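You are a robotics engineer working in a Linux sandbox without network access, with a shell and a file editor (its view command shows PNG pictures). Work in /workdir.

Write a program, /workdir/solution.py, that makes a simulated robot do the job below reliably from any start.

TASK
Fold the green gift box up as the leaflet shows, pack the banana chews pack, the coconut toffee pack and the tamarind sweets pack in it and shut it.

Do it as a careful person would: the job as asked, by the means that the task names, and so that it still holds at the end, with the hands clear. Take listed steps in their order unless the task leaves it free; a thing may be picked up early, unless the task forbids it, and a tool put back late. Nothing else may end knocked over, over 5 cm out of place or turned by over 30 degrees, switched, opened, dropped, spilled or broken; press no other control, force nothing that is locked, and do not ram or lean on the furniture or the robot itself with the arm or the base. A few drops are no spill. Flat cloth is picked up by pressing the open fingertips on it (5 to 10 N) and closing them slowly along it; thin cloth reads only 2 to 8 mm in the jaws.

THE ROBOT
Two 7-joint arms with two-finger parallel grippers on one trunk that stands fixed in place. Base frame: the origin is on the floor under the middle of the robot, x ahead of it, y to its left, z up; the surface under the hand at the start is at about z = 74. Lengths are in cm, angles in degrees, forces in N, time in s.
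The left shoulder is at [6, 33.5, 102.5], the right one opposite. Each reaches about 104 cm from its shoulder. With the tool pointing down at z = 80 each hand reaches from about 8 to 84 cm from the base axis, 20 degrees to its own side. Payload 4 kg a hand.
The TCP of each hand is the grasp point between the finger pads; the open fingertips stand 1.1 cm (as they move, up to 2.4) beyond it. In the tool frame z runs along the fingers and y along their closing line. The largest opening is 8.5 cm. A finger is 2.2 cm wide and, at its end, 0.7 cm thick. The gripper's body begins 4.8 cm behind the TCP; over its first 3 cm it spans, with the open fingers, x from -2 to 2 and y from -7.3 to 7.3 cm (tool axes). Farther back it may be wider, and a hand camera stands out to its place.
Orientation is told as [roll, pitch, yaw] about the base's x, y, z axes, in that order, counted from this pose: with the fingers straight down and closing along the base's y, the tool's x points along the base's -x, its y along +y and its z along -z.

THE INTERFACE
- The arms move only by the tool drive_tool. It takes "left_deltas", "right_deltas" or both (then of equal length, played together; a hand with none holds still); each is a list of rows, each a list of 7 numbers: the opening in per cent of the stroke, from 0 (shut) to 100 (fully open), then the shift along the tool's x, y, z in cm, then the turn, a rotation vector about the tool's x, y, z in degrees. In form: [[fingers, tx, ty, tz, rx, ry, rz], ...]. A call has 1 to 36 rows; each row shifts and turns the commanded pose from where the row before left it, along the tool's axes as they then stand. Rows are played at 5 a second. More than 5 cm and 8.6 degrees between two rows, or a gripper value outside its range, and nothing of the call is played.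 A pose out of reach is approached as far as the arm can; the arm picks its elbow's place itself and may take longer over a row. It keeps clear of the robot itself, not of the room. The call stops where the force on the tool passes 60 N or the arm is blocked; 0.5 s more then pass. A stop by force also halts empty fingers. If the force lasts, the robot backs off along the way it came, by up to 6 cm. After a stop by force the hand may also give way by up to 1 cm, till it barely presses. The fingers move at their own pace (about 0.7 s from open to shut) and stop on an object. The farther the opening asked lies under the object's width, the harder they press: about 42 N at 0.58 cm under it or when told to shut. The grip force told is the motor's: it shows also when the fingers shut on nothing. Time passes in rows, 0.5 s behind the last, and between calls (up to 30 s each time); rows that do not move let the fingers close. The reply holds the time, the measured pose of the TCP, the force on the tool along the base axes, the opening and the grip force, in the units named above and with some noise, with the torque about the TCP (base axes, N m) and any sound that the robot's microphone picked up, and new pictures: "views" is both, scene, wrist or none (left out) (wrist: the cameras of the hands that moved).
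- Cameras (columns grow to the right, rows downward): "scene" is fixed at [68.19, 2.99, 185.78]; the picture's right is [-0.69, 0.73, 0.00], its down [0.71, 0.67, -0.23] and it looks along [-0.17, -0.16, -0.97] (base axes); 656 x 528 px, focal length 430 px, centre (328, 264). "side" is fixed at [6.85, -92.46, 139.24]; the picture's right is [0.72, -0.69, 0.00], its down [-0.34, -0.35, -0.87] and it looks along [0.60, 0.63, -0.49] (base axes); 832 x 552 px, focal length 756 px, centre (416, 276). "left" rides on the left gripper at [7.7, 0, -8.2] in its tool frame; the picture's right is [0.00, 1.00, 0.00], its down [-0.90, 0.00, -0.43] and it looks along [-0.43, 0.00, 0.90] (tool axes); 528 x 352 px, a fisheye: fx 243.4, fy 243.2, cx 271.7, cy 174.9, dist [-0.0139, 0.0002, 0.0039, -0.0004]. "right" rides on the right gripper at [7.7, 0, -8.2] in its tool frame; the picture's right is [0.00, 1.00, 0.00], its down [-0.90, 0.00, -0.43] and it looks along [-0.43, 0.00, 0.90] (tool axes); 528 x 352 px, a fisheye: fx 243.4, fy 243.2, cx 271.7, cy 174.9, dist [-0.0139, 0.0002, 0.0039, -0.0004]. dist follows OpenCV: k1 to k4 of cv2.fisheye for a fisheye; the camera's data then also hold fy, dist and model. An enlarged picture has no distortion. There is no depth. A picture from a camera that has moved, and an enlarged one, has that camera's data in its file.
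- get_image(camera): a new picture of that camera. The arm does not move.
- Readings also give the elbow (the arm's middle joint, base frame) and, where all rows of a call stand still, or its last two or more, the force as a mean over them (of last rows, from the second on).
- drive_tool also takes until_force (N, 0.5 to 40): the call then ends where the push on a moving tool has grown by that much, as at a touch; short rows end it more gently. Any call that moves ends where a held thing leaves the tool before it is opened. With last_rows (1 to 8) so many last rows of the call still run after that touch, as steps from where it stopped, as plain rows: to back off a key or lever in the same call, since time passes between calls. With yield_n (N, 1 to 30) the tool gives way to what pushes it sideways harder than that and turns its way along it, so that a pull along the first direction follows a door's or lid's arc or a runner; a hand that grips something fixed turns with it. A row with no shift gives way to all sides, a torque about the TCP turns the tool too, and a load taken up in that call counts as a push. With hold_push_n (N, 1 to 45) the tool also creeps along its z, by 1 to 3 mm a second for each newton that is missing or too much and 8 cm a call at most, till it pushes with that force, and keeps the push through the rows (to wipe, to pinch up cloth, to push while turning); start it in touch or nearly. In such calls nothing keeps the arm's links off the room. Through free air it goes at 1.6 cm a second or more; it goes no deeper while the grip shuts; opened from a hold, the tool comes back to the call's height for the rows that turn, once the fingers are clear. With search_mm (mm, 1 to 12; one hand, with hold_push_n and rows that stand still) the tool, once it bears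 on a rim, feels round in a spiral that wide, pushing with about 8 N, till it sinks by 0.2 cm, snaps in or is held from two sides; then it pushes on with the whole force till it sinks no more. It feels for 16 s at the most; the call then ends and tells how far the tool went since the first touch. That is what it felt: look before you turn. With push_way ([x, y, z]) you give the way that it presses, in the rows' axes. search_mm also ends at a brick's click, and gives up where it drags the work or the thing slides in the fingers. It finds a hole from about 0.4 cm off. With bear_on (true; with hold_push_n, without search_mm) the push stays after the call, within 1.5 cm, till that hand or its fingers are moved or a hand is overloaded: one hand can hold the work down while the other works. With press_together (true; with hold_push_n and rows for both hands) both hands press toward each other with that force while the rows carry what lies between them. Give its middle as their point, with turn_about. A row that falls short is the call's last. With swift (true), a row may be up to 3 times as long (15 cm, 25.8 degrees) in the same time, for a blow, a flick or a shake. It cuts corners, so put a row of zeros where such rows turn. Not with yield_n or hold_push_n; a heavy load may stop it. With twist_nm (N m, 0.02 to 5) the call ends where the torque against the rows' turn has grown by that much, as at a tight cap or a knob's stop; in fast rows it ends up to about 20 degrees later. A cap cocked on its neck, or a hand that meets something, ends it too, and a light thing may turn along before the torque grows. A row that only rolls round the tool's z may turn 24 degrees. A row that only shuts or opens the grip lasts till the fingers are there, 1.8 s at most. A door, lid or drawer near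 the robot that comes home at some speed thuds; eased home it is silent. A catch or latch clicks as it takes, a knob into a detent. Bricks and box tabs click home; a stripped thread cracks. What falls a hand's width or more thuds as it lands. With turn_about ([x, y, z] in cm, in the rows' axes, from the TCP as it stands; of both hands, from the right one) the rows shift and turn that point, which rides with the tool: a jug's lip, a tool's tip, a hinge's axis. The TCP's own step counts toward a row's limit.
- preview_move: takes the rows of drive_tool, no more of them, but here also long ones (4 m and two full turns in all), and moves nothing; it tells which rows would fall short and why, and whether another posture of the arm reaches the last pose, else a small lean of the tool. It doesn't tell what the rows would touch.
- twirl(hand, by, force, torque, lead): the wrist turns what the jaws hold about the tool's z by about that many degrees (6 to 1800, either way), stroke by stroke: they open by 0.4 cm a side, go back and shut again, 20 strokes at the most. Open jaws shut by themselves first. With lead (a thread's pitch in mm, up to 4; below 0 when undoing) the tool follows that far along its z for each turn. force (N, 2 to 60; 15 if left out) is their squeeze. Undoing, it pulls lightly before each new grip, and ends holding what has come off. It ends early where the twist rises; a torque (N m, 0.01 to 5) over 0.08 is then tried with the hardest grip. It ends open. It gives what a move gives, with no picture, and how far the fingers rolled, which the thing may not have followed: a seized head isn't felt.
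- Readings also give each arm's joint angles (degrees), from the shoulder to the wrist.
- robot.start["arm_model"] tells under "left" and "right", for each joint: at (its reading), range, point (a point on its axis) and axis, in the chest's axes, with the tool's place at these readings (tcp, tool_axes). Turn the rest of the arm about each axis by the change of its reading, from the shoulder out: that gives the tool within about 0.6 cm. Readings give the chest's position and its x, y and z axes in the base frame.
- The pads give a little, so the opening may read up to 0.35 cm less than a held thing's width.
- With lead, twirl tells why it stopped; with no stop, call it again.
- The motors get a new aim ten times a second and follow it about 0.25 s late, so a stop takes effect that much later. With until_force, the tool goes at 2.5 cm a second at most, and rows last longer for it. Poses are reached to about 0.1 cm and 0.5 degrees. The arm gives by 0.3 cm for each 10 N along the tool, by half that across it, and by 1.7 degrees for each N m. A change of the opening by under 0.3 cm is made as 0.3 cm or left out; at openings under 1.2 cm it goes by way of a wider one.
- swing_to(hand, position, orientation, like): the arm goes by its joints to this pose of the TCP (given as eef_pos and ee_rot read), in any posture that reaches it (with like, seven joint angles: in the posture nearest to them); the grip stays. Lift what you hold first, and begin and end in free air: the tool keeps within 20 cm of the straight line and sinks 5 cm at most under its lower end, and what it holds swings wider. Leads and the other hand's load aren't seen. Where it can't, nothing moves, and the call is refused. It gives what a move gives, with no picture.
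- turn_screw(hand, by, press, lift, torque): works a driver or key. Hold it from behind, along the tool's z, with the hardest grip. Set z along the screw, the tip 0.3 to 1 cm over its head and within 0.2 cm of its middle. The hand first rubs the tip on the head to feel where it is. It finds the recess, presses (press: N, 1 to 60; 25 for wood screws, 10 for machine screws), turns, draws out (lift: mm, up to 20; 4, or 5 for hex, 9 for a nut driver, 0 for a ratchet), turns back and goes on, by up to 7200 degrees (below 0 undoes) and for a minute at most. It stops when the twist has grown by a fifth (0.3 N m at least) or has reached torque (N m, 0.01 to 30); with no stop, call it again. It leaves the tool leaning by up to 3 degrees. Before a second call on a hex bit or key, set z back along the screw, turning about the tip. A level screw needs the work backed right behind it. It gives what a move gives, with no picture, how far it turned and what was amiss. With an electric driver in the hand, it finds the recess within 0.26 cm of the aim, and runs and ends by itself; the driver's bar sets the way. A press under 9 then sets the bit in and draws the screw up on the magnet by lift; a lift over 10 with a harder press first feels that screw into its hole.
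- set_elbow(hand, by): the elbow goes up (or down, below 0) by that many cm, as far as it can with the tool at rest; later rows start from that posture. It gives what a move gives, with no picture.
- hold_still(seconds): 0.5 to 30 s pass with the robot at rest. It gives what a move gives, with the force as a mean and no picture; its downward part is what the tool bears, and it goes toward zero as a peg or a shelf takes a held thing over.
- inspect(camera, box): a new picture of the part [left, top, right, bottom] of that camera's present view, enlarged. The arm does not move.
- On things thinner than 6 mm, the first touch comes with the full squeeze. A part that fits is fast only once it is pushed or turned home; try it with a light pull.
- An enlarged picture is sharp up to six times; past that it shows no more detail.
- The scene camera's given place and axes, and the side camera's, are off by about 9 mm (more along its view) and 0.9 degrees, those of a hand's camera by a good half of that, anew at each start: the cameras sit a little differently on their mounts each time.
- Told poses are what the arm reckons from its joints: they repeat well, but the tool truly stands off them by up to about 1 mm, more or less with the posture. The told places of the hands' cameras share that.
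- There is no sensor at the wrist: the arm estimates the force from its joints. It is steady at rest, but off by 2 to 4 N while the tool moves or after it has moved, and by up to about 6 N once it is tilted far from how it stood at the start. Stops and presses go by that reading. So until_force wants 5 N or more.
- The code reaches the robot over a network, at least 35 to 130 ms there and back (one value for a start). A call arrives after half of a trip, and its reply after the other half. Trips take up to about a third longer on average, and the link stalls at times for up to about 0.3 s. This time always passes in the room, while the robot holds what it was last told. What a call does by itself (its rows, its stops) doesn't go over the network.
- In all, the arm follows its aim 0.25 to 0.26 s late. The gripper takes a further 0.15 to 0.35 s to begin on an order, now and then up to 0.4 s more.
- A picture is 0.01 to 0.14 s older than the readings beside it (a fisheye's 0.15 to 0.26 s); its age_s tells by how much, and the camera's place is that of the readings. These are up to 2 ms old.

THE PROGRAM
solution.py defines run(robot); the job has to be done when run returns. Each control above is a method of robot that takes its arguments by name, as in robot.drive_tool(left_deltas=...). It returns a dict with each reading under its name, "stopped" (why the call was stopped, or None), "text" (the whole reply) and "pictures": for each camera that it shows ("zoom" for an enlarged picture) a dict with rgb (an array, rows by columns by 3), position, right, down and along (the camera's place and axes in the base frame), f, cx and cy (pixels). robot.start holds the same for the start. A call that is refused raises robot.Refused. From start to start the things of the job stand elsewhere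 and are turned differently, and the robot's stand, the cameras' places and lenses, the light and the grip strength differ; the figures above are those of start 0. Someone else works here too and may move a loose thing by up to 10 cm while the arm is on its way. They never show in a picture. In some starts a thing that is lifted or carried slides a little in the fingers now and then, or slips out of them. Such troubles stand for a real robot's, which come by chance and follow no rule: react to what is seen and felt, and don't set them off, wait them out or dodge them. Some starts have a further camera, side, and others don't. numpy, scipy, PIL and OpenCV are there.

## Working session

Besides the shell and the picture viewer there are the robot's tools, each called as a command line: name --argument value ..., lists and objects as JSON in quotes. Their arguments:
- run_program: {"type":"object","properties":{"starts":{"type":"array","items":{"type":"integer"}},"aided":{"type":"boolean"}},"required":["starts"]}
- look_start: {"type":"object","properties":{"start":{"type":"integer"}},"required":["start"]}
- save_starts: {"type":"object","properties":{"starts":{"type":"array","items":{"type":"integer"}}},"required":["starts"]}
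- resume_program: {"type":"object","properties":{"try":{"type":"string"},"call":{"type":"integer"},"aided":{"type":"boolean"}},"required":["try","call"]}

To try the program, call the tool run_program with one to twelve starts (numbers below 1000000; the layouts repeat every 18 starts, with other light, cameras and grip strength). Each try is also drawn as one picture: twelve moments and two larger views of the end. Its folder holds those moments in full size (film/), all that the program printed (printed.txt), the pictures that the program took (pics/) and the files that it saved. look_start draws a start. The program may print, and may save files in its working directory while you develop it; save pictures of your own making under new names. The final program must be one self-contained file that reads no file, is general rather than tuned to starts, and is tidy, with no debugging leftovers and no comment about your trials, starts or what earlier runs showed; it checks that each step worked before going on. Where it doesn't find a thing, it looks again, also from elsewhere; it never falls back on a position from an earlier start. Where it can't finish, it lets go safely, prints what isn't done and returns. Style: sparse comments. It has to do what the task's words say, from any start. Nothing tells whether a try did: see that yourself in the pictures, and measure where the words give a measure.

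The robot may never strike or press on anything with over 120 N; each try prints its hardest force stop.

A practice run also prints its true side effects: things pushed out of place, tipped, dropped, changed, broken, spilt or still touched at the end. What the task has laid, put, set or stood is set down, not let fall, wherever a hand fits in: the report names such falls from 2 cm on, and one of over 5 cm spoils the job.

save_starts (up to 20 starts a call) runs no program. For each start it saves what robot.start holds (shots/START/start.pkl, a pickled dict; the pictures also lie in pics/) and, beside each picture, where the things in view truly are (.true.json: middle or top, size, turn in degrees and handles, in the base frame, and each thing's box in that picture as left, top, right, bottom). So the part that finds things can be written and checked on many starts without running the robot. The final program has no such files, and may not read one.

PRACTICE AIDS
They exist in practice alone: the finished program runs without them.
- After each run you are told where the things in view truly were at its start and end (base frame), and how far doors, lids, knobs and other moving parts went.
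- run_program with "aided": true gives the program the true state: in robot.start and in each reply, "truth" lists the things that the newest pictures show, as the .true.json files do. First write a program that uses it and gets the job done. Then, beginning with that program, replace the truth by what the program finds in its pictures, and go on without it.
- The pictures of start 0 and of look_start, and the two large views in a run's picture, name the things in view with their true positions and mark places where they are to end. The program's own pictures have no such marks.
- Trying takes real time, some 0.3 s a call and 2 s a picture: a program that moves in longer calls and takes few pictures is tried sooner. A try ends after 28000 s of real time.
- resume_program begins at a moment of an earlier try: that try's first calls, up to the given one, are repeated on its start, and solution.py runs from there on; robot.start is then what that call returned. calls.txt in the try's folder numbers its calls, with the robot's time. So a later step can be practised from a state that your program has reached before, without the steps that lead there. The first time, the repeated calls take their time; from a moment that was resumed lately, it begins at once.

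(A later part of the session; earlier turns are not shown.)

```bash
cd /workdir; cat dev/job.py; cat dev/dbg.py
```

```text
HOME = (1, 34, -35, 80, 20, 72, 142)
SURVEY = ((42, 28), (60, 20), (40, 45))
HINGE = vec(0, 6.65, 6.65)
PLUMB = aim(W, -V)


def lid_axes(rise):
    """Along the lid from its hinge, and its inward normal."""
    return -V * cosd(rise) + W * sind(rise), -V * sind(rise) - W * cosd(rise)


def straddle(first, second, up, cam, step=1.2):
    """Jaws whose fingertips' inner edges stand at the two points."""
    across = unit(second - first)
    up = unit(up - across * (up @ across))
    side = np.cross(across, up)
    return Pose((first + second) / 2, aim(up, side * np.sign(side @ cam)), np.linalg.norm(second - first), step)


def scoop(s, u, v, length, cam):
    """Open jaws whose lower finger slides along the table under a raised flap."""
    axes = aim(tilt(54, s * U), cam)
    finger = vec(0, -np.sign(axes[2, 1]) * 3.83, -0.33)
    return [Pose((s * (u + out), v, w), axes, 7, step, finger)
            for out, w, step in ((length + 2, 6, 3), (length + 1.5, 0.65, 1.5), (3.6, 0.65, 0.8))]


class Job(Arms):
    def __init__(self, robot):
        super().__init__(robot)
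        self.mounts = {camera: np.zeros(6) for camera in ('scene', *HANDS)}
        self.place, self.folds, self.packs = None, {}, {}

    # Looking

    def view(self, camera):
        return View(self.call('get_image', camera=camera)['pictures'][camera], self.mounts[camera])

    def close_up(self):
        seen = self.overview.pixels(faces(self.place, self.folds).reshape(-1, 3))
        size = self.overview.rgb.shape[1::-1]
        box = np.clip([seen.min(0) - 35, seen.max(0) + 35], 0, size).astype(int)
        return View(self.call('inspect', camera='scene', box=box.ravel().tolist())['pictures']['zoom'], self.mounts['scene'])

    def views(self):
        return [self.close_up()] + [self.view(hand) for hand in HANDS]

    def look(self, loose=(), **args):
        """Finds the box anew and measures the `loose` folds."""
        views = self.views()
        self.place, self.folds, agreement = fit(views, self.place, self.folds, loose, **args)
        self.set_frame(*self.place)
        self.seen(views, loose, agreement)  #D

    def survey(self):
        """Finds the blank and the packs, from further places if need be."""
        self.both(lambda s: [self.here(HAND[s], W * max(0, 36 - self.tip(HAND[s])[2]), STROKE)])
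        views = []
        for x, y in SURVEY:
            for s, hand in HAND.items():
                self.swing(hand, (x, -s * y, TABLE + 38), DOWN, HOME)
            fresh = [self.view(camera) for camera in self.mounts]
            self.overview = fresh[0]
            views += fresh
            place, share = find_blank(views)
            if share < 0.6:
                continue
            self.place = fit(views, place, {}, calibrate=True)[0]
            for name in PACKS:
                match, place = find_pack(fresh, name, taken=self.packs.values()) if name not in self.packs else (0, None)
                if match > 0.6:
                    self.packs[name] = place
                if match: self.found(name, match, place)  #D
            if len(self.packs) == len(PACKS):
                self.seen(views, (), share)  #D
                return views
        raise Failed('the box or a pack was not found')

    def calibrate(self):
        """Sets the cameras' mounts right by views of the flat blank from three sides."""
        views = []
        for cam, u, v in ((lambda s: -V, 15, 6), (lambda s: -s * U, 19, 6), (lambda s: V, 13, 6)):
            self.both(lambda s: [Pose((s * u, v, 20), aim(W, cam(s)), STROKE)])
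            views += [self.view(hand) for hand in HANDS]
        self.both(lambda s: [Pose((s * 19, 3, 20), aim(W, -s * U), STROKE)])
        self.stand_by()
        views += self.views()
        self.place, _, agreement = fit(views, self.place, {}, calibrate=True)
        self.set_frame(*self.place)
        self.seen(views, (), agreement)  #D

    def stand_by(self):
        self.both(lambda s: [Pose((s * 22, -4, 17), PLUMB, STROKE)])

    # The packs

    def grip_axes(self, s, place):
        """Tool axes for a pack, in its own frame; the hand leans back for a far one."""
        along = turn(W, place[2])[:2, 0]
        back = np.sign(along @ (shoulder(s) - place[:2]))
        wrist = lambda lean: np.linalg.norm(place[:2] + along * back * 31 * sind(lean) - shoulder(s))
        lean = next((lean for lean in (0, 10, 20, 30) if wrist(lean) < 69), 36)
        return aim(tilt(lean, back * U), U * np.sign(along @ (-0.35, s)))

    def sight_pack(self, s, name):
        """Hovers over a pack until it is seen right below the hand."""
        hand, others = HAND[s], [place for other, place in self.packs.items() if other != name]
        for height in (13, 13, 22, 13, 13):
            was = self.packs[name]
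            self.set_frame(*was)
            axes = self.grip_axes(s, was)
            self.go(hand, Pose(-axes[:, 2] * height, axes, STROKE, 4))
            match, place = find_pack([self.view(hand)], name, was, (14, 14), taken=others)
            self.found(name, match, place)  #D
            if match < 0.6:
                match, place = find_pack([self.view('scene'), self.view(HAND[-s])], name, taken=others)
                self.found(name, match, place)  #D
                self.packs[name] = place if match > 0.6 else was
                continue
            self.packs[name] = place
            if np.linalg.norm((place - was)[:2]) < 2.5 and abs(wrap(place[2] - was[2], 180)) < 15:
                return
        raise Failed(f'the {name} pack was not found')

    def pick(self, s, name, height=0.7):
        hand, width = HAND[s], PACKS[name][1]
        for _ in range(4):
            self.sight_pack(s, name)
            self.set_frame(*self.packs[name])
            axes = self.grip_axes(s, self.packs[name])
            at = W * (height + 0.8 * abs(axes[2, 0]))
            self.go(hand, Pose(W * 4, axes, STROKE))
            if self.go(hand, Pose(at + W * 0.2, axes, 8, 1.5), until_force=12, may_stop=True):
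                self.go(hand, *[Pose(at, axes, width - 0.5)] * 4)
                self.show('gripped', hand)  #D
                if self.holds(hand, name):
                    return at
            self.go(hand, *[self.here(hand, gap=STROKE)] * 3, self.here(hand, W * 8))
        raise Failed(f'the {name} pack could not be gripped')

    def holds(self, hand, name):
        return abs(self.width(hand) - PACKS[name][1]) < 0.35

    def side_of(self, name):
        return -1 if self.packs[name][1] > 0 else 1

    def clear_the_way(self, table, room):
        for name in sorted(PACKS, key=lambda name: -abs(self.packs[name][1])):
            for _ in range(3):
                s = self.side_of(name)
                far = np.linalg.norm(self.packs[name][:2] - shoulder(s)) > 69
                if room[cell(pack_corners(name, self.packs[name]))].min() > 2 and not far:
                    break
                if self.park(s, name, parking_place(name, self.packs, table, room, s)):
                    break

    def park(self, s, name, spot):
        hand, width = HAND[s], PACKS[name][1]
        at = self.pick(s, name)
        lean = self.here(hand).axes
        flip = 0 if lean[0, 0] < 0 else 180
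        self.go(hand, self.here(hand, W * 3.5, step=1.5))
        self.set_frame(*spot[:2], flip)
        self.go(hand, Pose(at + W * 3.5, lean, width - 0.5), Pose(at, lean, width - 0.5, 1))
        arrived = self.holds(hand, name)
        self.show(f'parked {spot}', hand)  #D
        self.go(hand, *[Pose(at + W * 0.2, lean, width + 2.5)] * 3, Pose(W * 13, lean, width + 2.5))
        self.packs[name] = spot
        self.sight_pack(s, name)
        return arrived

    def stow(self, name, u):
        """Sets a pack down between the walls and, but for the middle one, slides it aside."""
        s = self.side_of(name)
        hand, width = HAND[s], PACKS[name][1]
        height = self.pick(s, name, 0.7 if u else 1.15)[2] + CARD
        self.go(hand, self.here(hand, W * 9))
        self.set_frame(*self.place)
        at = np.clip(u, -3.5, 3.5)
        pose = lambda u, w, gap, step=3.0: Pose((u, 0.4, w), PLUMB, gap, step)
        self.go(hand, pose(s * 18, 10, width - 0.5), pose(at, 10, width - 0.5))
        self.view(hand)  #D
        self.go(hand, pose(at, 3, width - 0.5, 2), pose(at, height, width - 0.5, 0.5))
        self.show('down', hand)  #D
        self.go(hand, *[pose(at, height, width + 0.6)] * 3, pose(at, 3.5, width + 0.6))
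        if u:
            behind = lambda middle, clear: middle - np.sign(u) * (width / 2 + clear)
            self.go(hand, *[pose(behind(at, 1.6), 4, 0)] * 2, pose(behind(at, 1.6), 1.1, 0, 1.5),
                    pose(behind(u, 1.1), 1.1, 0, 0.7), pose(behind(at, 1.6), 1.5, 0))
        self.go(hand, self.here(hand, W * 10), pose(u * 0.6, 14, STROKE))
        match, place = find_pack([self.view(hand)], name, self.place, (10, 12), CARD)
        self.found(name, match, place)  #D
        self.packs[name] = place
        self.stand_by()

    # The flat blank

    def drag(self, goal):
        """Two fingertips slide the blank toward a place; it follows them by about three fifths."""
        spin, shift = wrap(goal[2] - self.place[2]), self.axes.T @ vec(*(goal - self.place)[:2], 0)
        share = 1.65 * min(1, 25 / max(abs(spin), 0.1), 7 / max(np.linalg.norm(shift), 0.1))
        spin, shift, axes = spin * share, shift * share, self.axes.T @ DOWN
        tips = {s: vec(0, 1.5, 0) - shift * 0.2 + turn(W, -spin / 2) @ self.axes.T @ V * -s * 12 for s in HAND}
        steps = int(max(abs(spin) / 4, np.linalg.norm(shift) / 1.2, 1))
        self.both(lambda s: [Pose(tips[s] + W * w, axes, 0, step) for w, step in ((7, 4), (1.3, 2), (-0.5, 0.5))])
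        self.both(lambda s: [Pose(shift * t + turn(W, spin * t) @ tips[s] - W * 0.5, axes) for t in np.arange(1, steps + 1) / steps])
        self.show(f'dragged {shift} {spin:.0f}')  #D
        self.both(lambda s: [self.here(HAND[s], W * 1.5, step=0.7), self.here(HAND[s], W * 18, STROKE, 4)])
        views = [self.view(hand) for hand in HANDS]
        self.place, _, agreement = fit(views, find_blank(views)[0], {})
        self.set_frame(*self.place)
        self.seen(views, (), agreement)  #D

    def slide(self, route):
        self.set_frame(*self.place)
        for stop in route:
            near, turned, strokes = (1.2, 2.5, 8) if stop is route[-1] else (3.5, 10, 2)
            for _ in range(strokes):
                if np.linalg.norm((stop - self.place)[:2]) < near and abs(wrap(stop[2] - self.place[2])) < turned:
                    break
                self.drag(stop)
        if np.linalg.norm((route[-1] - self.place)[:2]) > 3 or abs(wrap(route[-1][2] - self.place[2])) > 5:
            raise Failed('the blank could not be slid into place')

    def lay_out(self):
        views = self.survey()
        route = plan_route(self.place, table_top(views, self.place, self.packs.values(), 1))
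        table = table_top(views, self.place, self.packs.values(), 2)
        room = needed_room(self.place, route)
        self.planned(table, route, room)  #D
        self.clear_the_way(table, room)
        self.slide(route)
        self.calibrate()

    # Folding

    def press(self, hand, u, v, axes, gap, depth):
        """Holds the card down with the fingertips."""
        at = vec(u, v, CARD + 0.77 * abs(axes[2, 0]))
        self.go(hand, Pose(at - axes[:, 2] * 10, axes, gap), Pose(at + W * 0.8, axes, gap), Pose(at - W * depth, axes, gap, 0.5))
        self.show('hold', hand)  #D

    def unpress(self, hand):
        self.go(hand, self.here(hand, W * 2.2, step=0.7), self.here(hand, W * 2.2 - self.here(hand).axes[:, 2] * 9))

    def pry(self, s, u, v, length, cam):
        """A fingertip butts against a flat flap's edge and carries it up round its crease at u."""
        hand, axes = HAND[s], aim(W, cam)
        pose = lambda out, w, step: Pose((s * (u + out), v, w), axes, 0, step, axes.T @ U * -s * 0.65)
        self.go(hand, pose(length + 1, 8, 3), pose(length + 1, 0.8, 2), pose(length + 1, -0.2, 0.35), pose(length - 0.9, -0.2, 0.35))
        radius = s * self.tip(hand)[0] - u - 1.35
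        self.show(f'edge {radius + 0.7 - length:.2f}', hand)  #D
        self.go(hand, *[pose(radius * cosd(a) + 0.13 * sind(a), 0.15 + radius * sind(a) - 0.13 * cosd(a) - 0.2 * max(0, 1 - a / 10), 0.6)
                        for a in range(0, 73, 4)])
        self.show('pried', hand)  #D
        self.wait(1)
        self.go(hand, self.here(hand, (s * 0.7, 0, 1.2), step=0.7), self.here(hand, (s * 3, 0, 4)))

    def raise_back(self):
        """The left hand takes the lid by its wing and overbends the back wall."""
        def wing(wall, fold, lid, gap=0, step=1.5):
            axes = turn(U, wall + lid)
            crease = vec(0, 6.65, 0.15) + turn(U, wall) @ V * 6.5 + axes @ vec(-9.7, 5.85, 0)
            out = axes @ vec(-cosd(fold), 0, sind(fold))
            return Pose(crease + out * 2, aim(out, axes @ V), gap, step)

        self.go('left', Pose((-17, 20, 10), aim(W, U)))
        self.press('right', 4, 20.5, aim(tilt(20, -V), -V), STROKE, 1.4)
        self.pry(-1, 9.7, 20.5, 5.5, V)
        self.unpress('right')
        self.press('right', -3, -3.5, aim(tilt(33, -V), -V), STROKE, 1.5)
        self.go('left', *scoop(-1, 9.7, 19, 5.5, V), wing(0, 45, 0, 1.6, 0.5), *[wing(0, 45, 0)] * 4)
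        self.show('wing', 'left')  #D
        self.go('left', *[wing(a, np.interp(a, (5, 70, 120, 160), (45, 0, 0, -20)), np.interp(a, (100, 160), (0, -50)))
                          for a in range(5, 161, 5)])
        self.show('160', 'left', 1)  #D
        self.wait(25)
        self.go('left', *[wing(a, np.interp(a, (85, 160), (5, -20)), np.interp(a, (85, 160), (-15, -50))) for a in range(155, 84, -5)])
        self.go('left', *[self.here('left', gap=5)] * 4, self.here('left', U * -7, 5))
        self.unpress('right')
        self.go('left', Pose((-22, 0, 16), aim(tilt(30, -U), U)))
        self.stand_by()
        self.folds.update({'back': 87, 'lid': -19, ('back ear', -1): -33, ('back ear', 1): -33})
        self.look(['back', 'lid'])

    def raise_front(self):
        """The right hand takes the front wall by its ear and overbends it."""
        def ear(wall, gap=0, step=1.5):
            fold, radial = np.interp(wall, (0, 90, 160), (42, 0, -40)), turn(-U, wall) @ -V
            out = turn(-U, wall) @ vec(cosd(fold), 0, sind(fold))
            return Pose(vec(10.5, -6.65, 0.15) + radial * 3.6 + out * 2.4, aim(out * cosd(14) + radial * sind(14), radial), gap, step)

        self.both(lambda s: [Pose((19 * s + 3, -9, 13), PLUMB)])
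        self.press('left', -2, -8.5, aim(tilt(10, -V), -V), STROKE, 1.4)
        self.pry(1, 10.5, -9.5, 6.2, -V)
        self.unpress('left')
        self.press('left', -1, 1.8, aim(tilt(6, -V), -V), STROKE, 1.7)
        self.go('right', *scoop(1, 10.5, -10.3, 6.2, -V), ear(0, 1.6, 0.5), *[ear(0)] * 4)
        self.show('ear', 'right')  #D
        self.go('right', *[ear(a) for a in range(5, 151, 5)])
< truncated lines 303-355 >
... 0.6), push(18.5, 8, 2), Pose((s * 24, 0, 12), aim(tilt(30, s * U), -V), 5))
        self.unpress(HAND[-s])
        self.stand_by()
        self.folds.update({('outer', s): 48, ('inner', s): 30})
        self.look([('outer', s), ('inner', s), 'front', 'back', 'lid'])

    def roll_side(self, s):
        """Rolls the inner wall down over the ears, clamps the wall and presses its tabs home."""
        hand, helper = HAND[s], HAND[-s]

        def roll(u, w, gap, lean, step=1.0, back=14):
            axes = aim(tilt(lean, s * U), V) @ turn(V, back)
            return Pose((s * u, 2.2, w), axes, gap, step, (-1.1, np.sign(axes[0, 1]) * -s * gap / 2, 0))

        def clamp(w, gap, step=0.3, back=38):
            return roll(10.53 - gap / 2, w, gap, 0, step, back)

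        def hold(w, gap, step=0.25):
            return Pose((-s * 10.5, 0, w), aim(W, s * U), gap, step)

        self.move({hand: [Pose((s * 26, 0, 13), aim(tilt(50, s * U), -V), 3)], helper: [hold(14, STROKE, 3)]})
        if self.folds.get(('inner', -s), 0) < 60:
            # Closing on the far ears' top edges draws the front and back walls upright.
            self.go(helper, hold(7.8, STROKE, 2), hold(6.6, STROKE, 0.5), hold(6.2, 7), hold(5.8, 5.5), *[hold(5.6, 4.4)] * 2)
        else:
            self.go(helper, hold(8, 4.4, 2), hold(5.8, 4.4, 0.4))
        self.show('drawn', helper, 1)  #D
        self.go(hand, Pose((s * 23, 0, 9), aim(tilt(50, s * U), W), 3), roll(18.5, 10, 5, 50, 2), roll(14, 11, 6.5, 50, 1.5),
                roll(9.8, 10.8, 6.5, 50), roll(7.2, 9.3, 6.4, 48), roll(6.3, 7.4, 5.9, 36), roll(6.5, 5.8, 5.1, 26),
                roll(7.1, 4.3, 4.15, 16), roll(8.2, 3.2, 2.9, 7, back=18), roll(9, 2.6, 2.2, 0, back=22))
        self.show('down', hand, 1)  #D
        self.go(hand, roll(9, 2.4, 2.2, 0, back=38), clamp(2.4, 1.5), *[clamp(2.4, 0.2)] * 5)
        self.show('clamp', hand, 1)  #D
        self.go(helper, self.here(helper, W * 2, step=0.7), self.here(helper, W * 7))
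        self.go(hand, clamp(2.4, 1.2))
        for depth in (-0.7, -0.9, -0.9, -1.0, -1.0):
            clicked = False
            for pose in (clamp(1.1, 1.2), clamp(1.1, 0.6), clamp(depth, 0.6, 0.25), clamp(depth, 1.3, 0.25), clamp(depth, 1.3)):
                self.go(hand, pose, may_stop=True)
                clicked |= 'click' in self.state['text']
            self.show('pressed', hand)  #D
            if clicked:
                break
        self.go(hand, clamp(2.4, 1.3, 0.6), *[clamp(2.4, 4, 0.6)] * 4, clamp(5, 4, 1.5, 20), clamp(11, 4, 2, 10),
                Pose((s * 20, 0, 14), aim(W, -s * U)))
        self.stand_by()
        self.folds.update({('outer', s): 90, ('top', s): 90, ('inner', s): 90, 'front': 90, 'back': 90})
        self.look([('outer', s), 'lid'])

    def look_at_lid(self, loose):
        self.go('left', Pose((0, -6, 27), aim(tilt(22, -V), -V), STROKE))
        self.look(loose)
        self.stand_by()

    def crease_wings(self):
        """Both hands grip the lid's wings and fold them in, each in turn past square."""
        def pose(s, fold, gap, lift=0, step=1.5, rise=100, back=0):
            along, inward = lid_axes(rise)
            out = s * U * cosd(fold) + inward * sind(fold)
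            return Pose(HINGE + s * 9.7 * U + along * (8.3 + lift) + out * 3.3 - inward * back, aim(along + out * 0.25, -out), gap, step)

        self.both(lambda s: [Pose((s * 17, 5, 23), aim(W, -s * U), 8), pose(s, 0, 8, 6, 3, back=1.7), pose(s, 0, 8, back=1.7),
                             pose(s, 0, 4, back=0.8), pose(s, 0, 2), *[pose(s, 0, 0)] * 4])
        self.show('wings', HANDS, 1)  #D
        self.both(lambda s: [pose(s, a, 0) for a in range(8, 81, 8)])
        for first in HAND:
            self.both(lambda s: [pose(s, a if s == first else 85, 0) for a in range(88, 121, 8)])
            self.wait(3)
            self.both(lambda s: [pose(s, a if s == first else 85, 0) for a in range(112, 85, -8)])
        self.both(lambda s: [pose(s, a, 0, rise=105) for a in (80, 72, 64)] + [pose(s, 64, 3, rise=105)] * 4
                  + [pose(s, 64, 3, 5, rise=105), Pose((s * 20, 3, 23), aim(W, -s * U), 3)])
        self.stand_by()
        self.folds.update({('wing', s): 64 for s in HAND})
        self.look_at_lid(['lid', ('wing', -1), ('wing', 1)])

    def pinch_wings(self):
        """Pinches the wings flat against the lid, from where they spring back to square."""
        along, inward = lid_axes(108)

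        def pose(s, out, front, back, step=1.0):
            at = HINGE + s * (9.7 + out) * U + along * 7.3
            return straddle(at - inward * (0.15 + back), at + inward * front, s * U + along * 0.65, along, step)

        away = lambda s: Pose((s * 22, 3, 24), aim(tilt(20, s * U), -s * U), 4)
        self.both(lambda s: [away(s), pose(s, 8, 3.2, 1.5, 3), pose(s, 4, 3.2, 1.5), pose(s, 0.3, 3.3, 1.2), pose(s, -2.2, 3, 0.3),
                             pose(s, -2.9, 2.2, 0), *[pose(s, -3, 1.55, 0)] * 2])
        self.show('pinched', HANDS, 1)  #D
        self.wait(6)
        self.both(lambda s: [pose(s, -2.8, 2.5, 0), pose(s, -2, 3.3, 0), pose(s, 0, 3.3, 0), pose(s, 3, 3.3, 1, 1.5),
                             pose(s, 9, 3.3, 1, 3), away(s)])
        self.stand_by()
        self.folds.update({('wing', s): 92 for s in HAND})
        self.look_at_lid(['lid', ('wing', -1), ('wing', 1)])

    def hold_wall(self):
        axes = aim(tilt(24, -V), -V)
        self.go('right', Pose((16, -4, 16), axes, 4), Pose((10.5, -3, 9), axes, 4), Pose((10.5, -1.5, 4.3), axes, 4, 1.5),
                *[Pose((10.5, -1.5, 4.3), axes, 0)] * 3)
        self.show('holds', 'right')  #D

    def free_wall(self):
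        self.go('right', *[self.here('right', gap=4)] * 3, self.here('right', W * 6, 4))

    def crease_tuck(self):
        """The left hand grips the tuck flap and overbends it while the right holds the box."""
        def pose(rise, fold, gap, lift=0, step=1.5, back=0):
            along, inward = lid_axes(rise)
            out = along * cosd(fold) + inward * sind(fold)
            up = out * cosd(25) - U * sind(25)
            return Pose(HINGE + along * 12.95 + out * 2.8 - U * 2 + up * lift - inward * back, aim(up, U), gap, step)

        bent = lambda fold: pose(np.interp(fold, (20, 136), (96, 148)), fold, 0)
        self.hold_wall()
        self.go('left', Pose((-14, 8, 29), aim(W, U), STROKE), pose(96, 0, STROKE, 6, 3, 2.8), pose(96, 0, STROKE, back=2.8),
                pose(96, 0, 4, back=1), *[pose(96, 0, 0)] * 4)
        self.show('tuck', 'left', 1)  #D
        self.go('left', *[bent(a) for a in range(8, 137, 8)])
        self.show('folded', 'left', 1)  #D
        self.wait(4)
        self.go('left', *[bent(a) for a in range(128, 79, -8)], pose(118, 76, 0), *[pose(118, 76, 3)] * 4, pose(118, 76, 3, 4.5, 2),
                Pose((-12, 2, 26), aim(W, U), 3))
        self.free_wall()
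        self.stand_by()
        self.folds.update({'tuck': 76, 'lid': -28})
        self.look_at_lid(['lid', 'tuck', ('wing', -1), ('wing', 1)])

    def tip_lid(self):
        """A fingertip pushes the lid from behind until it stays about upright."""
        pose = lambda u, v, w, step=3.0: Pose((u, v, w), aim(W, U), 0, step)
        self.go('left', pose(-12, 4, 26), pose(0, 15, 24), pose(0, 16.5, 16), pose(0, 6.8, 16.5, 1.2))
        self.wait(2)
        self.go('left', pose(0, 12, 17, 1.2), pose(0, 12, 24), pose(-14, 2, 25))
        self.stand_by()
        self.folds['lid'] = -5
        self.look_at_lid(['lid', 'tuck'])

    def shut(self):
        """Jaws astride the tuck's crease keep it folded in while they bring the lid down."""
        def astride(rise):
            along, inward = lid_axes(rise)
            fold = np.interp(rise, (35, 70, 105), (113, 108, 116))
            crease, down = HINGE + along * 12.95, along * cosd(fold) + inward * sind(fold)
            on_lid = crease - along * np.interp(rise, (40, 80, 105), (5, 2.3, 1.3)) - inward * 0.15
            on_tuck = crease + down * np.interp(rise, (25, 60), (3, 3.6)) + (along * sind(fold) - inward * cosd(fold)) * 0.15
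            return straddle(on_lid, on_tuck, W - U * 0.25, U, 1)

        def on_top(rise):
            along, inward = lid_axes(rise)
            at = HINGE + along * 8.2 - inward * 0.15
            return straddle(at, at - V * 6.8 + W * 0.3, W, U, 0.4)

        over = lambda u, v, w, step=3.0: Pose((u, v, w), aim(W, U), 5, step)
        self.go('left', over(-12, 4, 26), over(0, 7.6, 24), over(0, 7.3, 21.5, 1), over(0, 7, 19, 1), astride(95))
        self.show('astride', 'left', 1)  #D
        self.go('left', *[astride(rise) for rise in (*range(90, 29, -5), 27, 24, 20, 17)])
        self.show('low', 'left', 1)  #D
        self.go('left', *[on_top(rise) for rise in (17, 12, 6, 0, -3)])
        self.show('shut', 'left')  #D
        self.wait(15)
        self.go('left', self.here('left', W * 3, step=0.5), self.here('left', (-12, 0, 10)))
        self.stand_by()
        self.folds.update({'lid': 90, 'tuck': 90})
        self.look(['lid'])

    def work(self):
        self.lay_out()
        if ONLY_LAYOUT: return  #D
        self.raise_back()
        self.raise_front()
        for s in (1, -1):
            self.turn_ears_in(s)
        for s in HAND:
            self.raise_side(s)
            self.roll_side(s)
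        self.crease_wings()
        self.pinch_wings()
        self.crease_tuck()
        for name, u in (('banana', -6.1), ('coconut', 6.2), ('tamarind', 0)):
            self.stow(name, u)
        self.look(['lid'])
        self.tip_lid()
        self.shut()


# ---------------------------------------------------------------- dev only
import pickle, os, sys, time, traceback
LOG = open('log.txt', 'w')
RESUME = None; MOCK = False; ONLY_LAYOUT = False
np.set_printoptions(precision=1, suppress=True, linewidth=200)
def log(*a):
    print(*a, file=LOG); LOG.flush()
def f1(v, n=1): return '[' + ' '.join(f'{x:.{n}f}' for x in v) + ']'
KEY = {'front wall': 'front', 'back wall': 'back', 'lid': 'lid', 'tuck flap': 'tuck'}; SHORT = dict(front='FW', back='BW', lid='LID', tuck='TK')
for s_, S_ in ((-1, 'left'), (1, 'right')):
    for n_, k_, N_ in (('front ear', 'front ear', 'FE'), ('back ear', 'back ear', 'BE'), ('outer wall', 'outer', 'O'), ('wall top', 'top', 'T'), ('inner wall', 'inner', 'I'), ('lid wing', 'wing', 'W')):
        KEY[S_ + ' ' + n_] = k_, s_; SHORT[k_, s_] = S_[0].upper() + N_
def packed(o, f):
    o = dict(o); o['pictures'] = {k: dict(c, rgb=f(c['rgb'])) for k, c in o.get('pictures', {}).items()}; return o
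png = lambda x: cv2.imencode('.png', x, [cv2.IMWRITE_PNG_COMPRESSION, 1])[1]
class Replay:
    def __init__(s, robot):
        s.robot, s.Refused, s.old, s.k, s.rec = robot, robot.Refused, [], 0, open('replies.pkl', 'wb')
        if RESUME and robot.start['time'] > 0.5:
            f = open(f'/workdir/runs/{RESUME[0]}/replies.pkl', 'rb'); s.old = [pickle.load(f) for _ in range(RESUME[1] + 1)]
        s.start = s.next('start', lambda: robot.start)
    def next(s, name, get):
        if s.k < len(s.old):
            was, o = s.old[s.k]; assert was == name, (s.k, was, name)
            pickle.dump((name, o), s.rec); o = packed(o, lambda x: cv2.imdecode(x, 1))
            if s.k == len(s.old) - 1: LOG.seek(0); LOG.truncate(); log('resumed', s.k, o.get('time'), s.robot.start['time'])
        else:
            o = get(); pickle.dump((name, packed(o, png)), s.rec)
        s.rec.flush(); s.k += 1; return o
    def __getattr__(s, name): return lambda **kw: s.next(name, lambda: getattr(s.robot, name)(**kw))
class Dev(Job):
    def __init__(s, robot):
        if not MOCK: robot = Replay(robot)
        s.n = 0; s.T = {}; s.last = {}; Job.__init__(s, robot); s.take(s.state); s.looks = open('looks.pkl', 'wb')
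    def take(s, o):
        for t in o.get('truth', []): t['t'] = s.n; s.T[t['name'].replace('green gift box ', '')] = t
    def call(s, name, **kw):
        s.n += 1; o = Job.call(s, name, **kw); s.take(o)
        for l in o['text'].split('\n'):
            if any(k in l for k in ('sound', 'heard', 'click', 'short', 'stopped', 'reach')): log(f'   #{s.n}>>', l[:170])
        return o
    def true_place(s):
        t = s.T['green gift box']; c = np.array(t['centre']); a = t['yaw']; num = den = 0
        for n, (pu, pv) in {'left outer wall': (-10.83, 0), 'right outer wall': (10.83, 0), 'front wall': (0, -6.65), 'back wall': (0, 6.65)}.items():
            if n in s.T and s.T[n]['t'] == t['t']:
                d = np.array(s.T[n]['pivot']) - c; e = wrap(np.degrees(np.arctan2(d[1], d[0]) - np.arctan2(pv, pu)) - a)
                num += e * (pu * pu + pv * pv); den += pu * pu + pv * pv
        return vec(c[0], c[1], a + num / (den + 150))
    def true_folds(s, age=0): return {KEY[n]: t['now'] for n, t in s.T.items() if n in KEY and t['t'] >= s.n - age}
    def box_error(s):
        if 'green gift box' not in s.T or s.place is None: return ''
        e = s.true_place() - s.place; t = s.T['green gift box']
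        return 'box' + f1([*(turn(W, -s.place[2]) @ e)[:2], wrap(e[2])]) + (f" tilt{t['tilt']}" if t['tilt'] else '')
    def show(s, tag, hs=HANDS, j=False):
        if MOCK: return s.robot.report(s, tag)
        now = s.true_folds(); an = ' '.join(f'{SHORT[k]}{a:.0f}' for k, a in now.items() if abs(a - s.last.get(k, 0)) > 2.5); s.last.update({k: a for k, a in now.items() if abs(a - s.last.get(k, 0)) > 2.5})
        log(f"#{s.n} {tag}:", *[f"{h[0]}{f1(s.tip(h))} F{f1(s.force(h), 0)}" + (f" g{s.width(h):.2f}" if s.width(h) > 0.05 else '') + (f1(s.state[h + '_joint angles'], 0) if j else '') for h in ([hs] if isinstance(hs, str) else hs)], s.box_error(), an)
    def seen(s, views, loose, q):
        true = s.true_folds(3)
        pickle.dump(dict(n=s.n, step=sys._getframe(2).f_code.co_name, views=[(dict(v.lens, rgb=png(v.lens['rgb'])), v.mount.copy()) for v in views], place=s.place, folds=dict(s.folds), loose=loose, true=true, true_place=s.true_place() if s.T else None), s.looks); s.looks.flush()
        log(f'#{s.n} LOOK {sys._getframe(2).f_code.co_name} t{s.state["time"]:.0f} {f1(s.place)} q{q:.2f}', s.box_error(), *[f'{SHORT[k]}{s.folds[k]:.0f}' + (f'/{true[k]:.0f}' if k in true else '') for k in loose])
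    def found(s, name, match, place):
        t = next((t for n, t in s.T.items() if n.startswith(name)), None)
        log(f'#{s.n} {name} {match:.2f}', f1(place) if match else '', 'err' + f1([*(place[:2] - t['centre'][:2]), wrap(place[2] - t['yaw'], 180)]) if t and match else '')
    def planned(s, table, route, room):
        log('route', *map(lambda p: f1(p, 0), route))
        im = np.dstack([table * 120, (room < 0.5) * 120, table * 0]).astype(np.uint8)
        for n, p in s.packs.items(): im[cell(pack_corners(n, p))] = 255
        cv2.imwrite('plan.png', cv2.resize(im[::-1, ::-1], None, fx=3, fy=3, interpolation=0))


def run(robot):
    job = Dev(robot)
    try: job.work()
    except Exception:
        log(traceback.format_exc()[-700:]); job.show('FAILED', j=True); job.close_up()
```

```bash
cd /workdir; sed -n 215,290p dev/job.py; cat dev/mock.py; cat dev/mont.py; cat dev/env.py; cat dev/lg
```

```text
    def slide(self, route):
        self.set_frame(*self.place)
        for stop in route:
            near, turned, strokes = (1.2, 2.5, 8) if stop is route[-1] else (3.5, 10, 2)
            for _ in range(strokes):
                if np.linalg.norm((stop - self.place)[:2]) < near and abs(wrap(stop[2] - self.place[2])) < turned:
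                    break
                self.drag(stop)
        if np.linalg.norm((route[-1] - self.place)[:2]) > 3 or abs(wrap(route[-1][2] - self.place[2])) > 5:
            raise Failed('the blank could not be slid into place')

    def lay_out(self):
        views = self.survey()
        route = plan_route(self.place, table_top(views, self.place, self.packs.values(), 1))
        table = table_top(views, self.place, self.packs.values(), 2)
        room = needed_room(self.place, route)
        self.planned(table, route, room)  #D
        self.clear_the_way(table, room)
        self.slide(route)
        self.calibrate()

    # Folding

    def press(self, hand, u, v, axes, gap, depth):
        """Holds the card down with the fingertips."""
        at = vec(u, v, CARD + 0.77 * abs(axes[2, 0]))
        self.go(hand, Pose(at - axes[:, 2] * 10, axes, gap), Pose(at + W * 0.8, axes, gap), Pose(at - W * depth, axes, gap, 0.5))
        self.show('hold', hand)  #D

    def unpress(self, hand):
        self.go(hand, self.here(hand, W * 2.2, step=0.7), self.here(hand, W * 2.2 - self.here(hand).axes[:, 2] * 9))

    def pry(self, s, u, v, length, cam):
        """A fingertip butts against a flat flap's edge and carries it up round its crease at u."""
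        hand, axes = HAND[s], aim(W, cam)
        pose = lambda out, w, step: Pose((s * (u + out), v, w), axes, 0, step, axes.T @ U * -s * 0.65)
        self.go(hand, pose(length + 1, 8, 3), pose(length + 1, 0.8, 2), pose(length + 1, -0.2, 0.35), pose(length - 0.9, -0.2, 0.35))
        radius = s * self.tip(hand)[0] - u - 1.35
        self.show(f'edge {radius + 0.7 - length:.2f}', hand)  #D
        self.go(hand, *[pose(radius * cosd(a) + 0.13 * sind(a), 0.15 + radius * sind(a) - 0.13 * cosd(a) - 0.2 * max(0, 1 - a / 10), 0.6)
                        for a in range(0, 73, 4)])
        self.show('pried', hand)  #D
        self.wait(1)
        self.go(hand, self.here(hand, (s * 0.7, 0, 1.2), step=0.7), self.here(hand, (s * 3, 0, 4)))

    def raise_back(self):
        """The left hand takes the lid by its wing and overbends the back wall."""
        def wing(wall, fold, lid, gap=0, step=1.5):
            axes = turn(U, wall + lid)
            crease = vec(0, 6.65, 0.15) + turn(U, wall) @ V * 6.5 + axes @ vec(-9.7, 5.85, 0)
            out = axes @ vec(-cosd(fold), 0, sind(fold))
            return Pose(crease + out * 2, aim(out, axes @ V), gap, step)

        self.go('left', Pose((-17, 20, 10), aim(W, U)))
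        self.press('right', 4, 20.5, aim(tilt(20, -V), -V), STROKE, 1.4)
        self.pry(-1, 9.7, 20.5, 5.5, V)
        self.unpress('right')
        self.press('right', -3, -3.5, aim(tilt(33, -V), -V), STROKE, 1.5)
        self.go('left', *scoop(-1, 9.7, 19, 5.5, V), wing(0, 45, 0, 1.6, 0.5), *[wing(0, 45, 0)] * 4)
        self.show('wing', 'left')  #D
        self.go('left', *[wing(a, np.interp(a, (5, 70, 120, 160), (45, 0, 0, -20)), np.interp(a, (100, 160), (0, -50)))
                          for a in range(5, 161, 5)])
        self.show('160', 'left', 1)  #D
        self.wait(25)
        self.go('left', *[wing(a, np.interp(a, (85, 160), (5, -20)), np.interp(a, (85, 160), (-15, -50))) for a in range(155, 84, -5)])
        self.go('left', *[self.here('left', gap=5)] * 4, self.here('left', U * -7, 5))
        self.unpress('right')
        self.go('left', Pose((-22, 0, 16), aim(tilt(30, -U), U)))
        self.stand_by()
        self.folds.update({'back': 87, 'lid': -19, ('back ear', -1): -33, ('back ear', 1): -33})
        self.look(['back', 'lid'])

    def raise_front(self):
        """The right hand takes the front wall by its ear and overbends it."""
        def ear(wall, gap=0, step=1.5):
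# python3 dev/mock.py [x y yaw]: dry run of solution.py; prints hand-hand / table clearance and IK trouble per show()
import sys,os; sys.path.insert(0,'/workdir/dev'); os.chdir('/workdir/tmp')
from kin import *
D=np.diag([-1.,1,-1]); H=('left','right')
class Mock:
    class Refused(Exception): pass
    def __init__(s):
        s.arm={h:Arm(h) for h in H}; s.q={h:np.array([1,34,-35,80,20,72,142.]) for h in H}; s.g={h:0 for h in H}; s.t=0
        s.p={h:s.arm[h].fk(s.q[h])[:2] for h in H}; s.start=s.read(); s.reset()
    def reset(s): s.hh=(8,'',''); s.tb=(9,''); s.ik={h:0 for h in H}; s.lim={h:(0,0,0) for h in H}
    def read(s):
        o={'stopped':None,'text':'','time':s.t,'pictures':{}}
        for h in H:
            o[h+'_eef_pos']=s.p[h][0]; o[h+'_ee_rot']=Rot.from_matrix(s.p[h][1]@D).as_euler('xyz',degrees=True); o[h+'_gripper_width']=s.g[h]*.085
            o[h+'_contact_force']=[0,0,0]; o[h+'_joint angles']=s.q[h]; o[h+'_grip_force']=0; o[h+'_torque']=0
        return o
    def drive_tool(s,**k):
        n=len(k.get('left_deltas') or k['right_deltas']); s.t+=n*.2+.5
        for i in range(n):
            for h in H:
                if h+'_deltas' not in k: continue
                r=k[h+'_deltas'][i]; p,R=s.p[h]; assert np.linalg.norm(r[1:4])<=5 and np.linalg.norm(r[4:])<=8.6
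                s.p[h]=(p+R@r[1:4],R@Rot.from_rotvec(r[4:],degrees=True).as_matrix()); s.g[h]=r[0]
                s.q[h],e,er=s.arm[h].ik(s.q[h],*s.p[h]); s.ik[h]=max(s.ik[h],e+er/3)
                z=abs(s.q[h]-s.arm[h].rng.mean(1))/np.diff(s.arm[h].rng)[:,0]*2; j=z.argmax(); s.lim[h]=max(s.lim[h],(z[j],j+1,s.q[h][j]))
                P,L=world(*s.p[h],s.g[h]); m=~np.isin(L,('pad','follower')); j=P[m,2].argmin(); s.tb=min(s.tb,(P[m,2][j]-74,h[0]+L[m][j]))
            s.hh=min(s.hh,hh((*s.p['left'],s.g['left']),(*s.p['right'],s.g['right'])))
        return s.read()
    def swing_to(s,hand,position,orientation,like):
        R=Rot.from_euler('xyz',orientation,degrees=True).as_matrix()@D; s.p[hand]=(np.array(position),R); s.q[hand]=s.arm[hand].ik(np.array(like,float),*s.p[hand],200)[0]; return s.read()
    def hold_still(s,seconds): s.t+=seconds; return s.read()
    def __getattr__(s,n):
        if n in('inspect','get_image','set_elbow'): return lambda **k:s.read()
        raise AttributeError(n)
    def report(s,b,tag):
        t=f'{s.t:4.0f}s {tag}:'
        if s.hh[0]<3: t+=f' hands {s.hh[0]:.1f} {s.hh[1]}/{s.hh[2]}'
        if s.tb[0]<1.2: t+=f' table {s.tb[0]:.1f} {s.tb[1]}'
        for h in H:
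            if s.ik[h]>0.3: t+=f' {h} IK {s.ik[h]:.1f}'
            if s.lim[h][0]>0.9: t+=f' {h} j{s.lim[h][1]}={s.lim[h][2]:.0f}'
            an={ns['SHORT'][k]:a for k,a in b.folds.items()}
        print(t,*[np.round(s.q[h]).astype(int) for h in H] if 'stand' in tag else ''); s.reset()
ns={}; exec(open('/workdir/solution.py').read(),ns); ns['RESUME']=None; ns['MOCK']=True
class M(ns['Dev']):
    def look(s,*a,**k): s.show('stand '+sys._getframe(1).f_code.co_name)
    def view(s,c): pass
    def views(s): return []
    def seen(s,*a): s.show('stand seen')
    def found(s,*a): pass
    def holds(s,*a): return True
    def sight_pack(s,side,name):
        s.set_frame(*s.packs[name]); ax=s.grip_axes(side,s.packs[name]); s.go(ns['HAND'][side],ns['Pose'](-ax[:,2]*13,ax,8.5,4))
    def lay_out(s):
        s.place=np.array([float(a) for a in sys.argv[1:4]] or ns['WORK']); s.set_frame(*s.place); s.packs=dict(banana=np.array([39,43,0.]),coconut=np.array([65,39,0.]),tamarind=np.array([45,-30,70.]))
        s.calibrate()
ns['fit']=lambda v,p,f,*a,**k:(p,f,1); ns['find_pack']=lambda *a,**k:(1,np.zeros(3))
M(Mock()).work()
import sys,glob,cv2,numpy as np,os
run=sorted(glob.glob('/workdir/runs/*'))[-1] if sys.argv[1]=='last' else glob.glob(f'/workdir/runs/{sys.argv[1]}*')[0]
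fs=sorted(f for f in glob.glob(run+'/pics/*.png') if not os.path.basename(f).startswith('000'))
if len(sys.argv)>2 and sys.argv[2]!='all': fs=[f for f in fs if any(os.path.basename(f).startswith(k.zfill(3)) for k in sys.argv[2].split(','))]
w=int(sys.argv[3]) if len(sys.argv)>3 else 500; h=int(w*0.76)
ims=[]
for f in fs:
    i=cv2.imread(f); s=min(w/i.shape[1],h/i.shape[0]); i=cv2.resize(i,None,fx=s,fy=s,interpolation=cv2.INTER_AREA)
    o=np.zeros((h,w,3),np.uint8); o[:i.shape[0],:i.shape[1]]=i[:h,:w]; o=(255*(o/255.)**0.75).astype(np.uint8); cv2.putText(o,os.path.basename(f)[:-4],(4,14),0,0.5,(0,255,255)); ims.append(o)
nc=min(len(ims),max(1,1600//w))
while len(ims)%nc: ims.append(np.zeros_like(ims[0]))
cv2.imwrite('/workdir/tmp/m.png',np.vstack([np.hstack(ims[i:i+nc]) for i in range(0,len(ims),nc)]))
print(run,len(fs))
import sys,time,pickle; sys.path.insert(0,'/workdir/dev')
from viz import *
for f in ('core','see','plan'): exec(compile(open(f'/workdir/dev/{f}.py').read(),f,'exec'))
np.set_printoptions(precision=2,suppress=True,linewidth=200)
#!/bin/bash
cat $(ls -d /workdir/runs/*|tail -1)/log.txt
```

```bash
cd /workdir; ls runs/046_start1 runs/046_start1/film; ls runs/046_start1/pics | tail -20; tail -25 runs/046_start1/log.txt | cut -c1-200; head -50 runs/046_start9/log.txt | cut -c1-200
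```

```text
runs/046_start1:
calls.txt
film
film.png
log.txt
looks.pkl
pics
plan.png
printed.txt
replies.pkl
solution.py

runs/046_start1/film:
00_0s.png
01_32s.png
02_60s.png
03_105s.png
04_151s.png
05_213s.png
06_274s.png
07_346s.png
08_440s.png
09_605s.png
10_689s.png
11_709s.png
307_right.json
307_right.png
308_scene.json
308_scene.png
309_left.json
309_left.png
311_right.json
311_right.png
312_scene.json
312_scene.png
313_left.json
313_left.png
315_right.json
315_right.png
316_scene.json
316_scene.png
317_left.json
317_left.png
318_zoom.json
318_zoom.png
#264 tamarind 0.48 [50.1 -30.8 252.0] err[-0.1 0.3 -1.0]
#266 tamarind 0.56 [48.8 -30.7 253.0] err[-1.4 0.4 0.0]
#268 tamarind 0.81 [50.2 -31.0 253.0] err[-0.0 0.1 0.0]
#270 tamarind 0.56 [51.5 -31.5 73.0] err[1.3 -0.4 0.0]
#272 tamarind 0.47 [50.2 -30.8 253.0] err[0.0 0.3 0.0]
#274 tamarind 0.58 [51.5 -31.5 73.0] err[1.3 -0.4 0.0]
#276 tamarind 0.47 [50.2 -30.8 253.0] err[0.0 0.3 0.0]
Traceback (most recent call last):
  File "solution.py", line 1111, in run
    try: job.work()
         ~~~~~~~~^^
  File "solution.py", line 1032, in work
    self.stow(name, u)
    ~~~~~~~~~^^^^^^^^^
  File "solution.py", line 677, in stow
    height = self.pick(s, name, 0.7 if u else 1.15)[2] + CARD
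             ~~~~~~~~~^^^^^^^^^^^^^^^^^^^^^^^^^^^^^
  File "solution.py", line 629, in pick
    self.sight_pack(s, name)
    ~~~~~~~~~~~~~~~^^^^^^^^^
  File "solution.py", line 624, in sight_pack
    raise Failed(f'the {name} pack was not found')
<run_path>.Failed: the tamarind pack was not found

#276 FAILED: l[-58.9 -22.5 17.0] F[1 2 -1] g8.53[-23 24 -34 105 16 55 161] r[-0.1 0.1 12.9] F[1 -1 1] g8.48[21 30 27 102 -17 52 87] box[4.2 1.3 -6.4] LW92
#6 banana 0.73 [34.4 37.0 356.0] err[0.0 -0.1 0.0]
#6 tamarind 0.83 [43.6 -29.9 164.0] err[0.1 -0.0 0.0]
#6 coconut 0.80 [64.7 40.2 149.0] err[0.0 -0.3 0.0]
#6 LOOK lay_out t21 [59.1 0.9 62.5] q0.89 box[0.1 0.0 0.2]
route [59 1 62] [58 2 43] [56 4 24] [54 4 5] [51 1 -14] [50 7 -33] [50 5 -52] [49 8 -71] [49 11 -90]
#8 coconut 0.76 [64.4 40.5 149.0] err[-0.3 -0.0 0.0]
#11 gripped: l[-0.2 0.0 1.0] F[0 -3 1] g4.79 box[0.1 0.0 0.2] 
#13 parked [65. 43.  0.]: l[0.2 -0.1 1.0] F[2 2 -0] g4.79 box[0.1 0.0 0.2] 
#16 coconut 0.76 [65.3 42.9 360.0] err[0.2 -0.0 0.0]
#18 banana 0.79 [34.4 37.0 -4.0] err[-0.0 -0.1 0.0]
#21 gripped: l[0.1 -0.0 0.9] F[-0 3 0] g5.00 box[0.1 0.0 0.2] 
#23 parked [34. 40.  0.]: l[0.1 -0.0 0.9] F[-0 1 -4] g5.00 box[0.1 0.0 0.2] 
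#26 banana 0.79 [34.1 39.9 -1.0] err[0.2 -0.1 -1.0]
#28 dragged [0.7 2.2 0. ] -31: l[12.5 5.6 0.3] F[1 5 11] r[-10.6 -0.0 0.3] F[0 -7 13] box[0.7 0.9 -14.8] 
#31 LOOK slide t85 [58.4 2.0 46.6] q0.92 box[-0.1 -0.0 0.3]
#33 dragged [-1.5  5.1  0. ] -37: l[9.6 10.2 0.3] F[-1 3 10] r[-11.5 -0.5 0.3] F[4 -7 13] box[-0.0 1.6 -12.7] 
#36 LOOK slide t93 [57.2 3.1 33.1] q0.96 box[0.0 -0.0 0.1]
#38 dragged [-3.8  3.6  0. ] -41: l[7.0 10.7 0.2] F[-1 4 11] r[-11.8 -4.0 0.3] F[6 -5 13] box[-0.7 0.5 -13.2] 
#41 LOOK slide t102 [56.3 3.0 19.2] q0.97 box[-0.1 -0.0 0.1]
#43 dragged [-3.6  2.5  0. ] -23: l[3.4 13.1 0.2] F[-3 -0 10] r[-8.1 -7.6 0.3] F[6 -4 13] box[-0.5 0.7 -4.2] 
#46 LOOK slide t110 [55.6 3.5 14.6] q0.96 box[-0.1 0.0 0.3]
#48 dragged [-7.7 -2.1  0. ] -41: l[1.9 8.3 0.3] F[0 10 12] r[-11.6 -11.6 0.3] F[8 -1 13] box[-2.8 -2.6 -12.9] 
#51 LOOK slide t119 [53.5 0.3 1.6] q0.95 box[-0.1 -0.1 0.3]
#53 dragged [-4.4  0.9  0. ] -25: l[-0.3 13.1 0.3] F[-5 2 12] r[-5.3 -10.1 0.3] F[7 -1 14] box[0.1 0.1 -0.3] 
#56 LOOK slide t127 [53.6 0.4 1.1] q0.96 box[-0.1 -0.1 -0.0]
#58 dragged [-4.2  7.6  0. ] -41: l[0.8 17.6 0.3] F[-3 -0 11] r[-7.3 -4.5 0.2] F[6 -4 13] box[-1.8 4.1 -13.2] 
#61 LOOK slide t136 [51.7 4.6 -12.5] q0.95 box[-0.0 -0.0 0.2]
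#63 dragged [-3.4  2.5  0. ] -34: l[-1.5 14.6 0.3] F[-7 -1 14] r[-2.4 -9.1 0.3] F[7 -0 12] box[-0.3 1.4 -6.7] 
#66 LOOK slide t144 [51.7 6.2 -19.8] q0.95 box[-0.1 -0.1 -0.1]
#68 dragged [-1.9 -2.3  0. ] -41: l[-0.1 10.9 0.3] F[-7 5 11] r[0.2 -13.0 0.3] F[8 1 11] box[0.7 -0.7 -7.3] 
#71 LOOK slide t153 [52.0 5.2 -27.9] q0.94 box[-0.0 -0.1 0.0]
#73 dragged [-3.2 -2.2  0. ] -40: l[-3.2 10.9 0.3] F[-8 2 12] r[1.0 -12.8 0.3] F[6 3 12] box[0.4 -1.0 -12.3] 
#76 LOOK slide t161 [51.9 4.3 -40.5] q0.96 box[-0.0 -0.1 0.3]
#78 dragged [-6.2  1.1  0. ] -41: l[-8.4 12.3 0.3] F[-5 -4 11] r[0.3 -9.8 0.3] F[7 2 12] box[-2.4 1.2 -16.3] 
#81 LOOK slide t170 [50.9 6.8 -57.2] q0.96 box[-0.1 -0.1 0.1]
#83 dragged [-3.2 -1.7  0. ] -23: l[-10.3 7.9 0.3] F[-2 -3 12] r[7.2 -8.2 0.3] F[6 7 12] box[-1.1 -0.6 -7.9] 
#86 LOOK slide t178 [49.9 7.4 -65.5] q0.96 box[-0.0 -0.1 0.2]
#88 dragged [-6.   1.1  0. ] -40: l[-12.4 9.6 0.3] F[-3 -6 12] r[4.8 -6.7 0.3] F[5 2 12] box[-3.8 0.5 -22.3] 
#91 LOOK slide t187 [48.7 11.2 -88.4] q0.95 box[-0.0 -0.0 0.2]
#105 LOOK lay_out t202 [48.6 11.2 -88.3] q0.97 box[-0.0 0.1 0.2]
#107 hold: r[4.2 20.8 0.6] F[2 -4 14] g8.60 box[-0.0 0.1 0.1] 
#108 edge -1.08: l[-14.8 20.6 0.3] F[-3 -0 1] box[-0.0 0.1 0.1] 
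#109 pried: l[-11.5 20.5 4.0] F[-2 0 -3] box[-0.0 0.1 0.1] 
#113 hold: r[-3.0 -3.3 0.8] F[5 -5 27] g8.60 box[-0.1 0.1 -0.0] 
#114 wing: l[-11.0 19.1 1.8] F[-2 -1 0] box[-0.1 0.1 -0.0] 
#115 160: l[-11.6 -0.7 8.4] F[-2 -2 2][-51 95 -65 75 2 80 134] box[-0.1 0.1 0.1] 
#124 LOOK raise_back t284 [48.7 11.3 -88.5] q0.76 box[-0.0 -0.0 0.3] BW89 LID-38
#126 hold: l[-1.9 -8.4 0.4] F[-5 -3 31] g8.57 box[-0.0 -0.0 0.3] 
#127 edge -0.11: r[17.2 -9.4 -0.0] F[9 2 3] box[-0.0 -0.0 0.3] 
#128 pried: r[13.2 -9.4 5.6] F[3 1 5] box[-0.0 -0.0 0.3] RFE71
```

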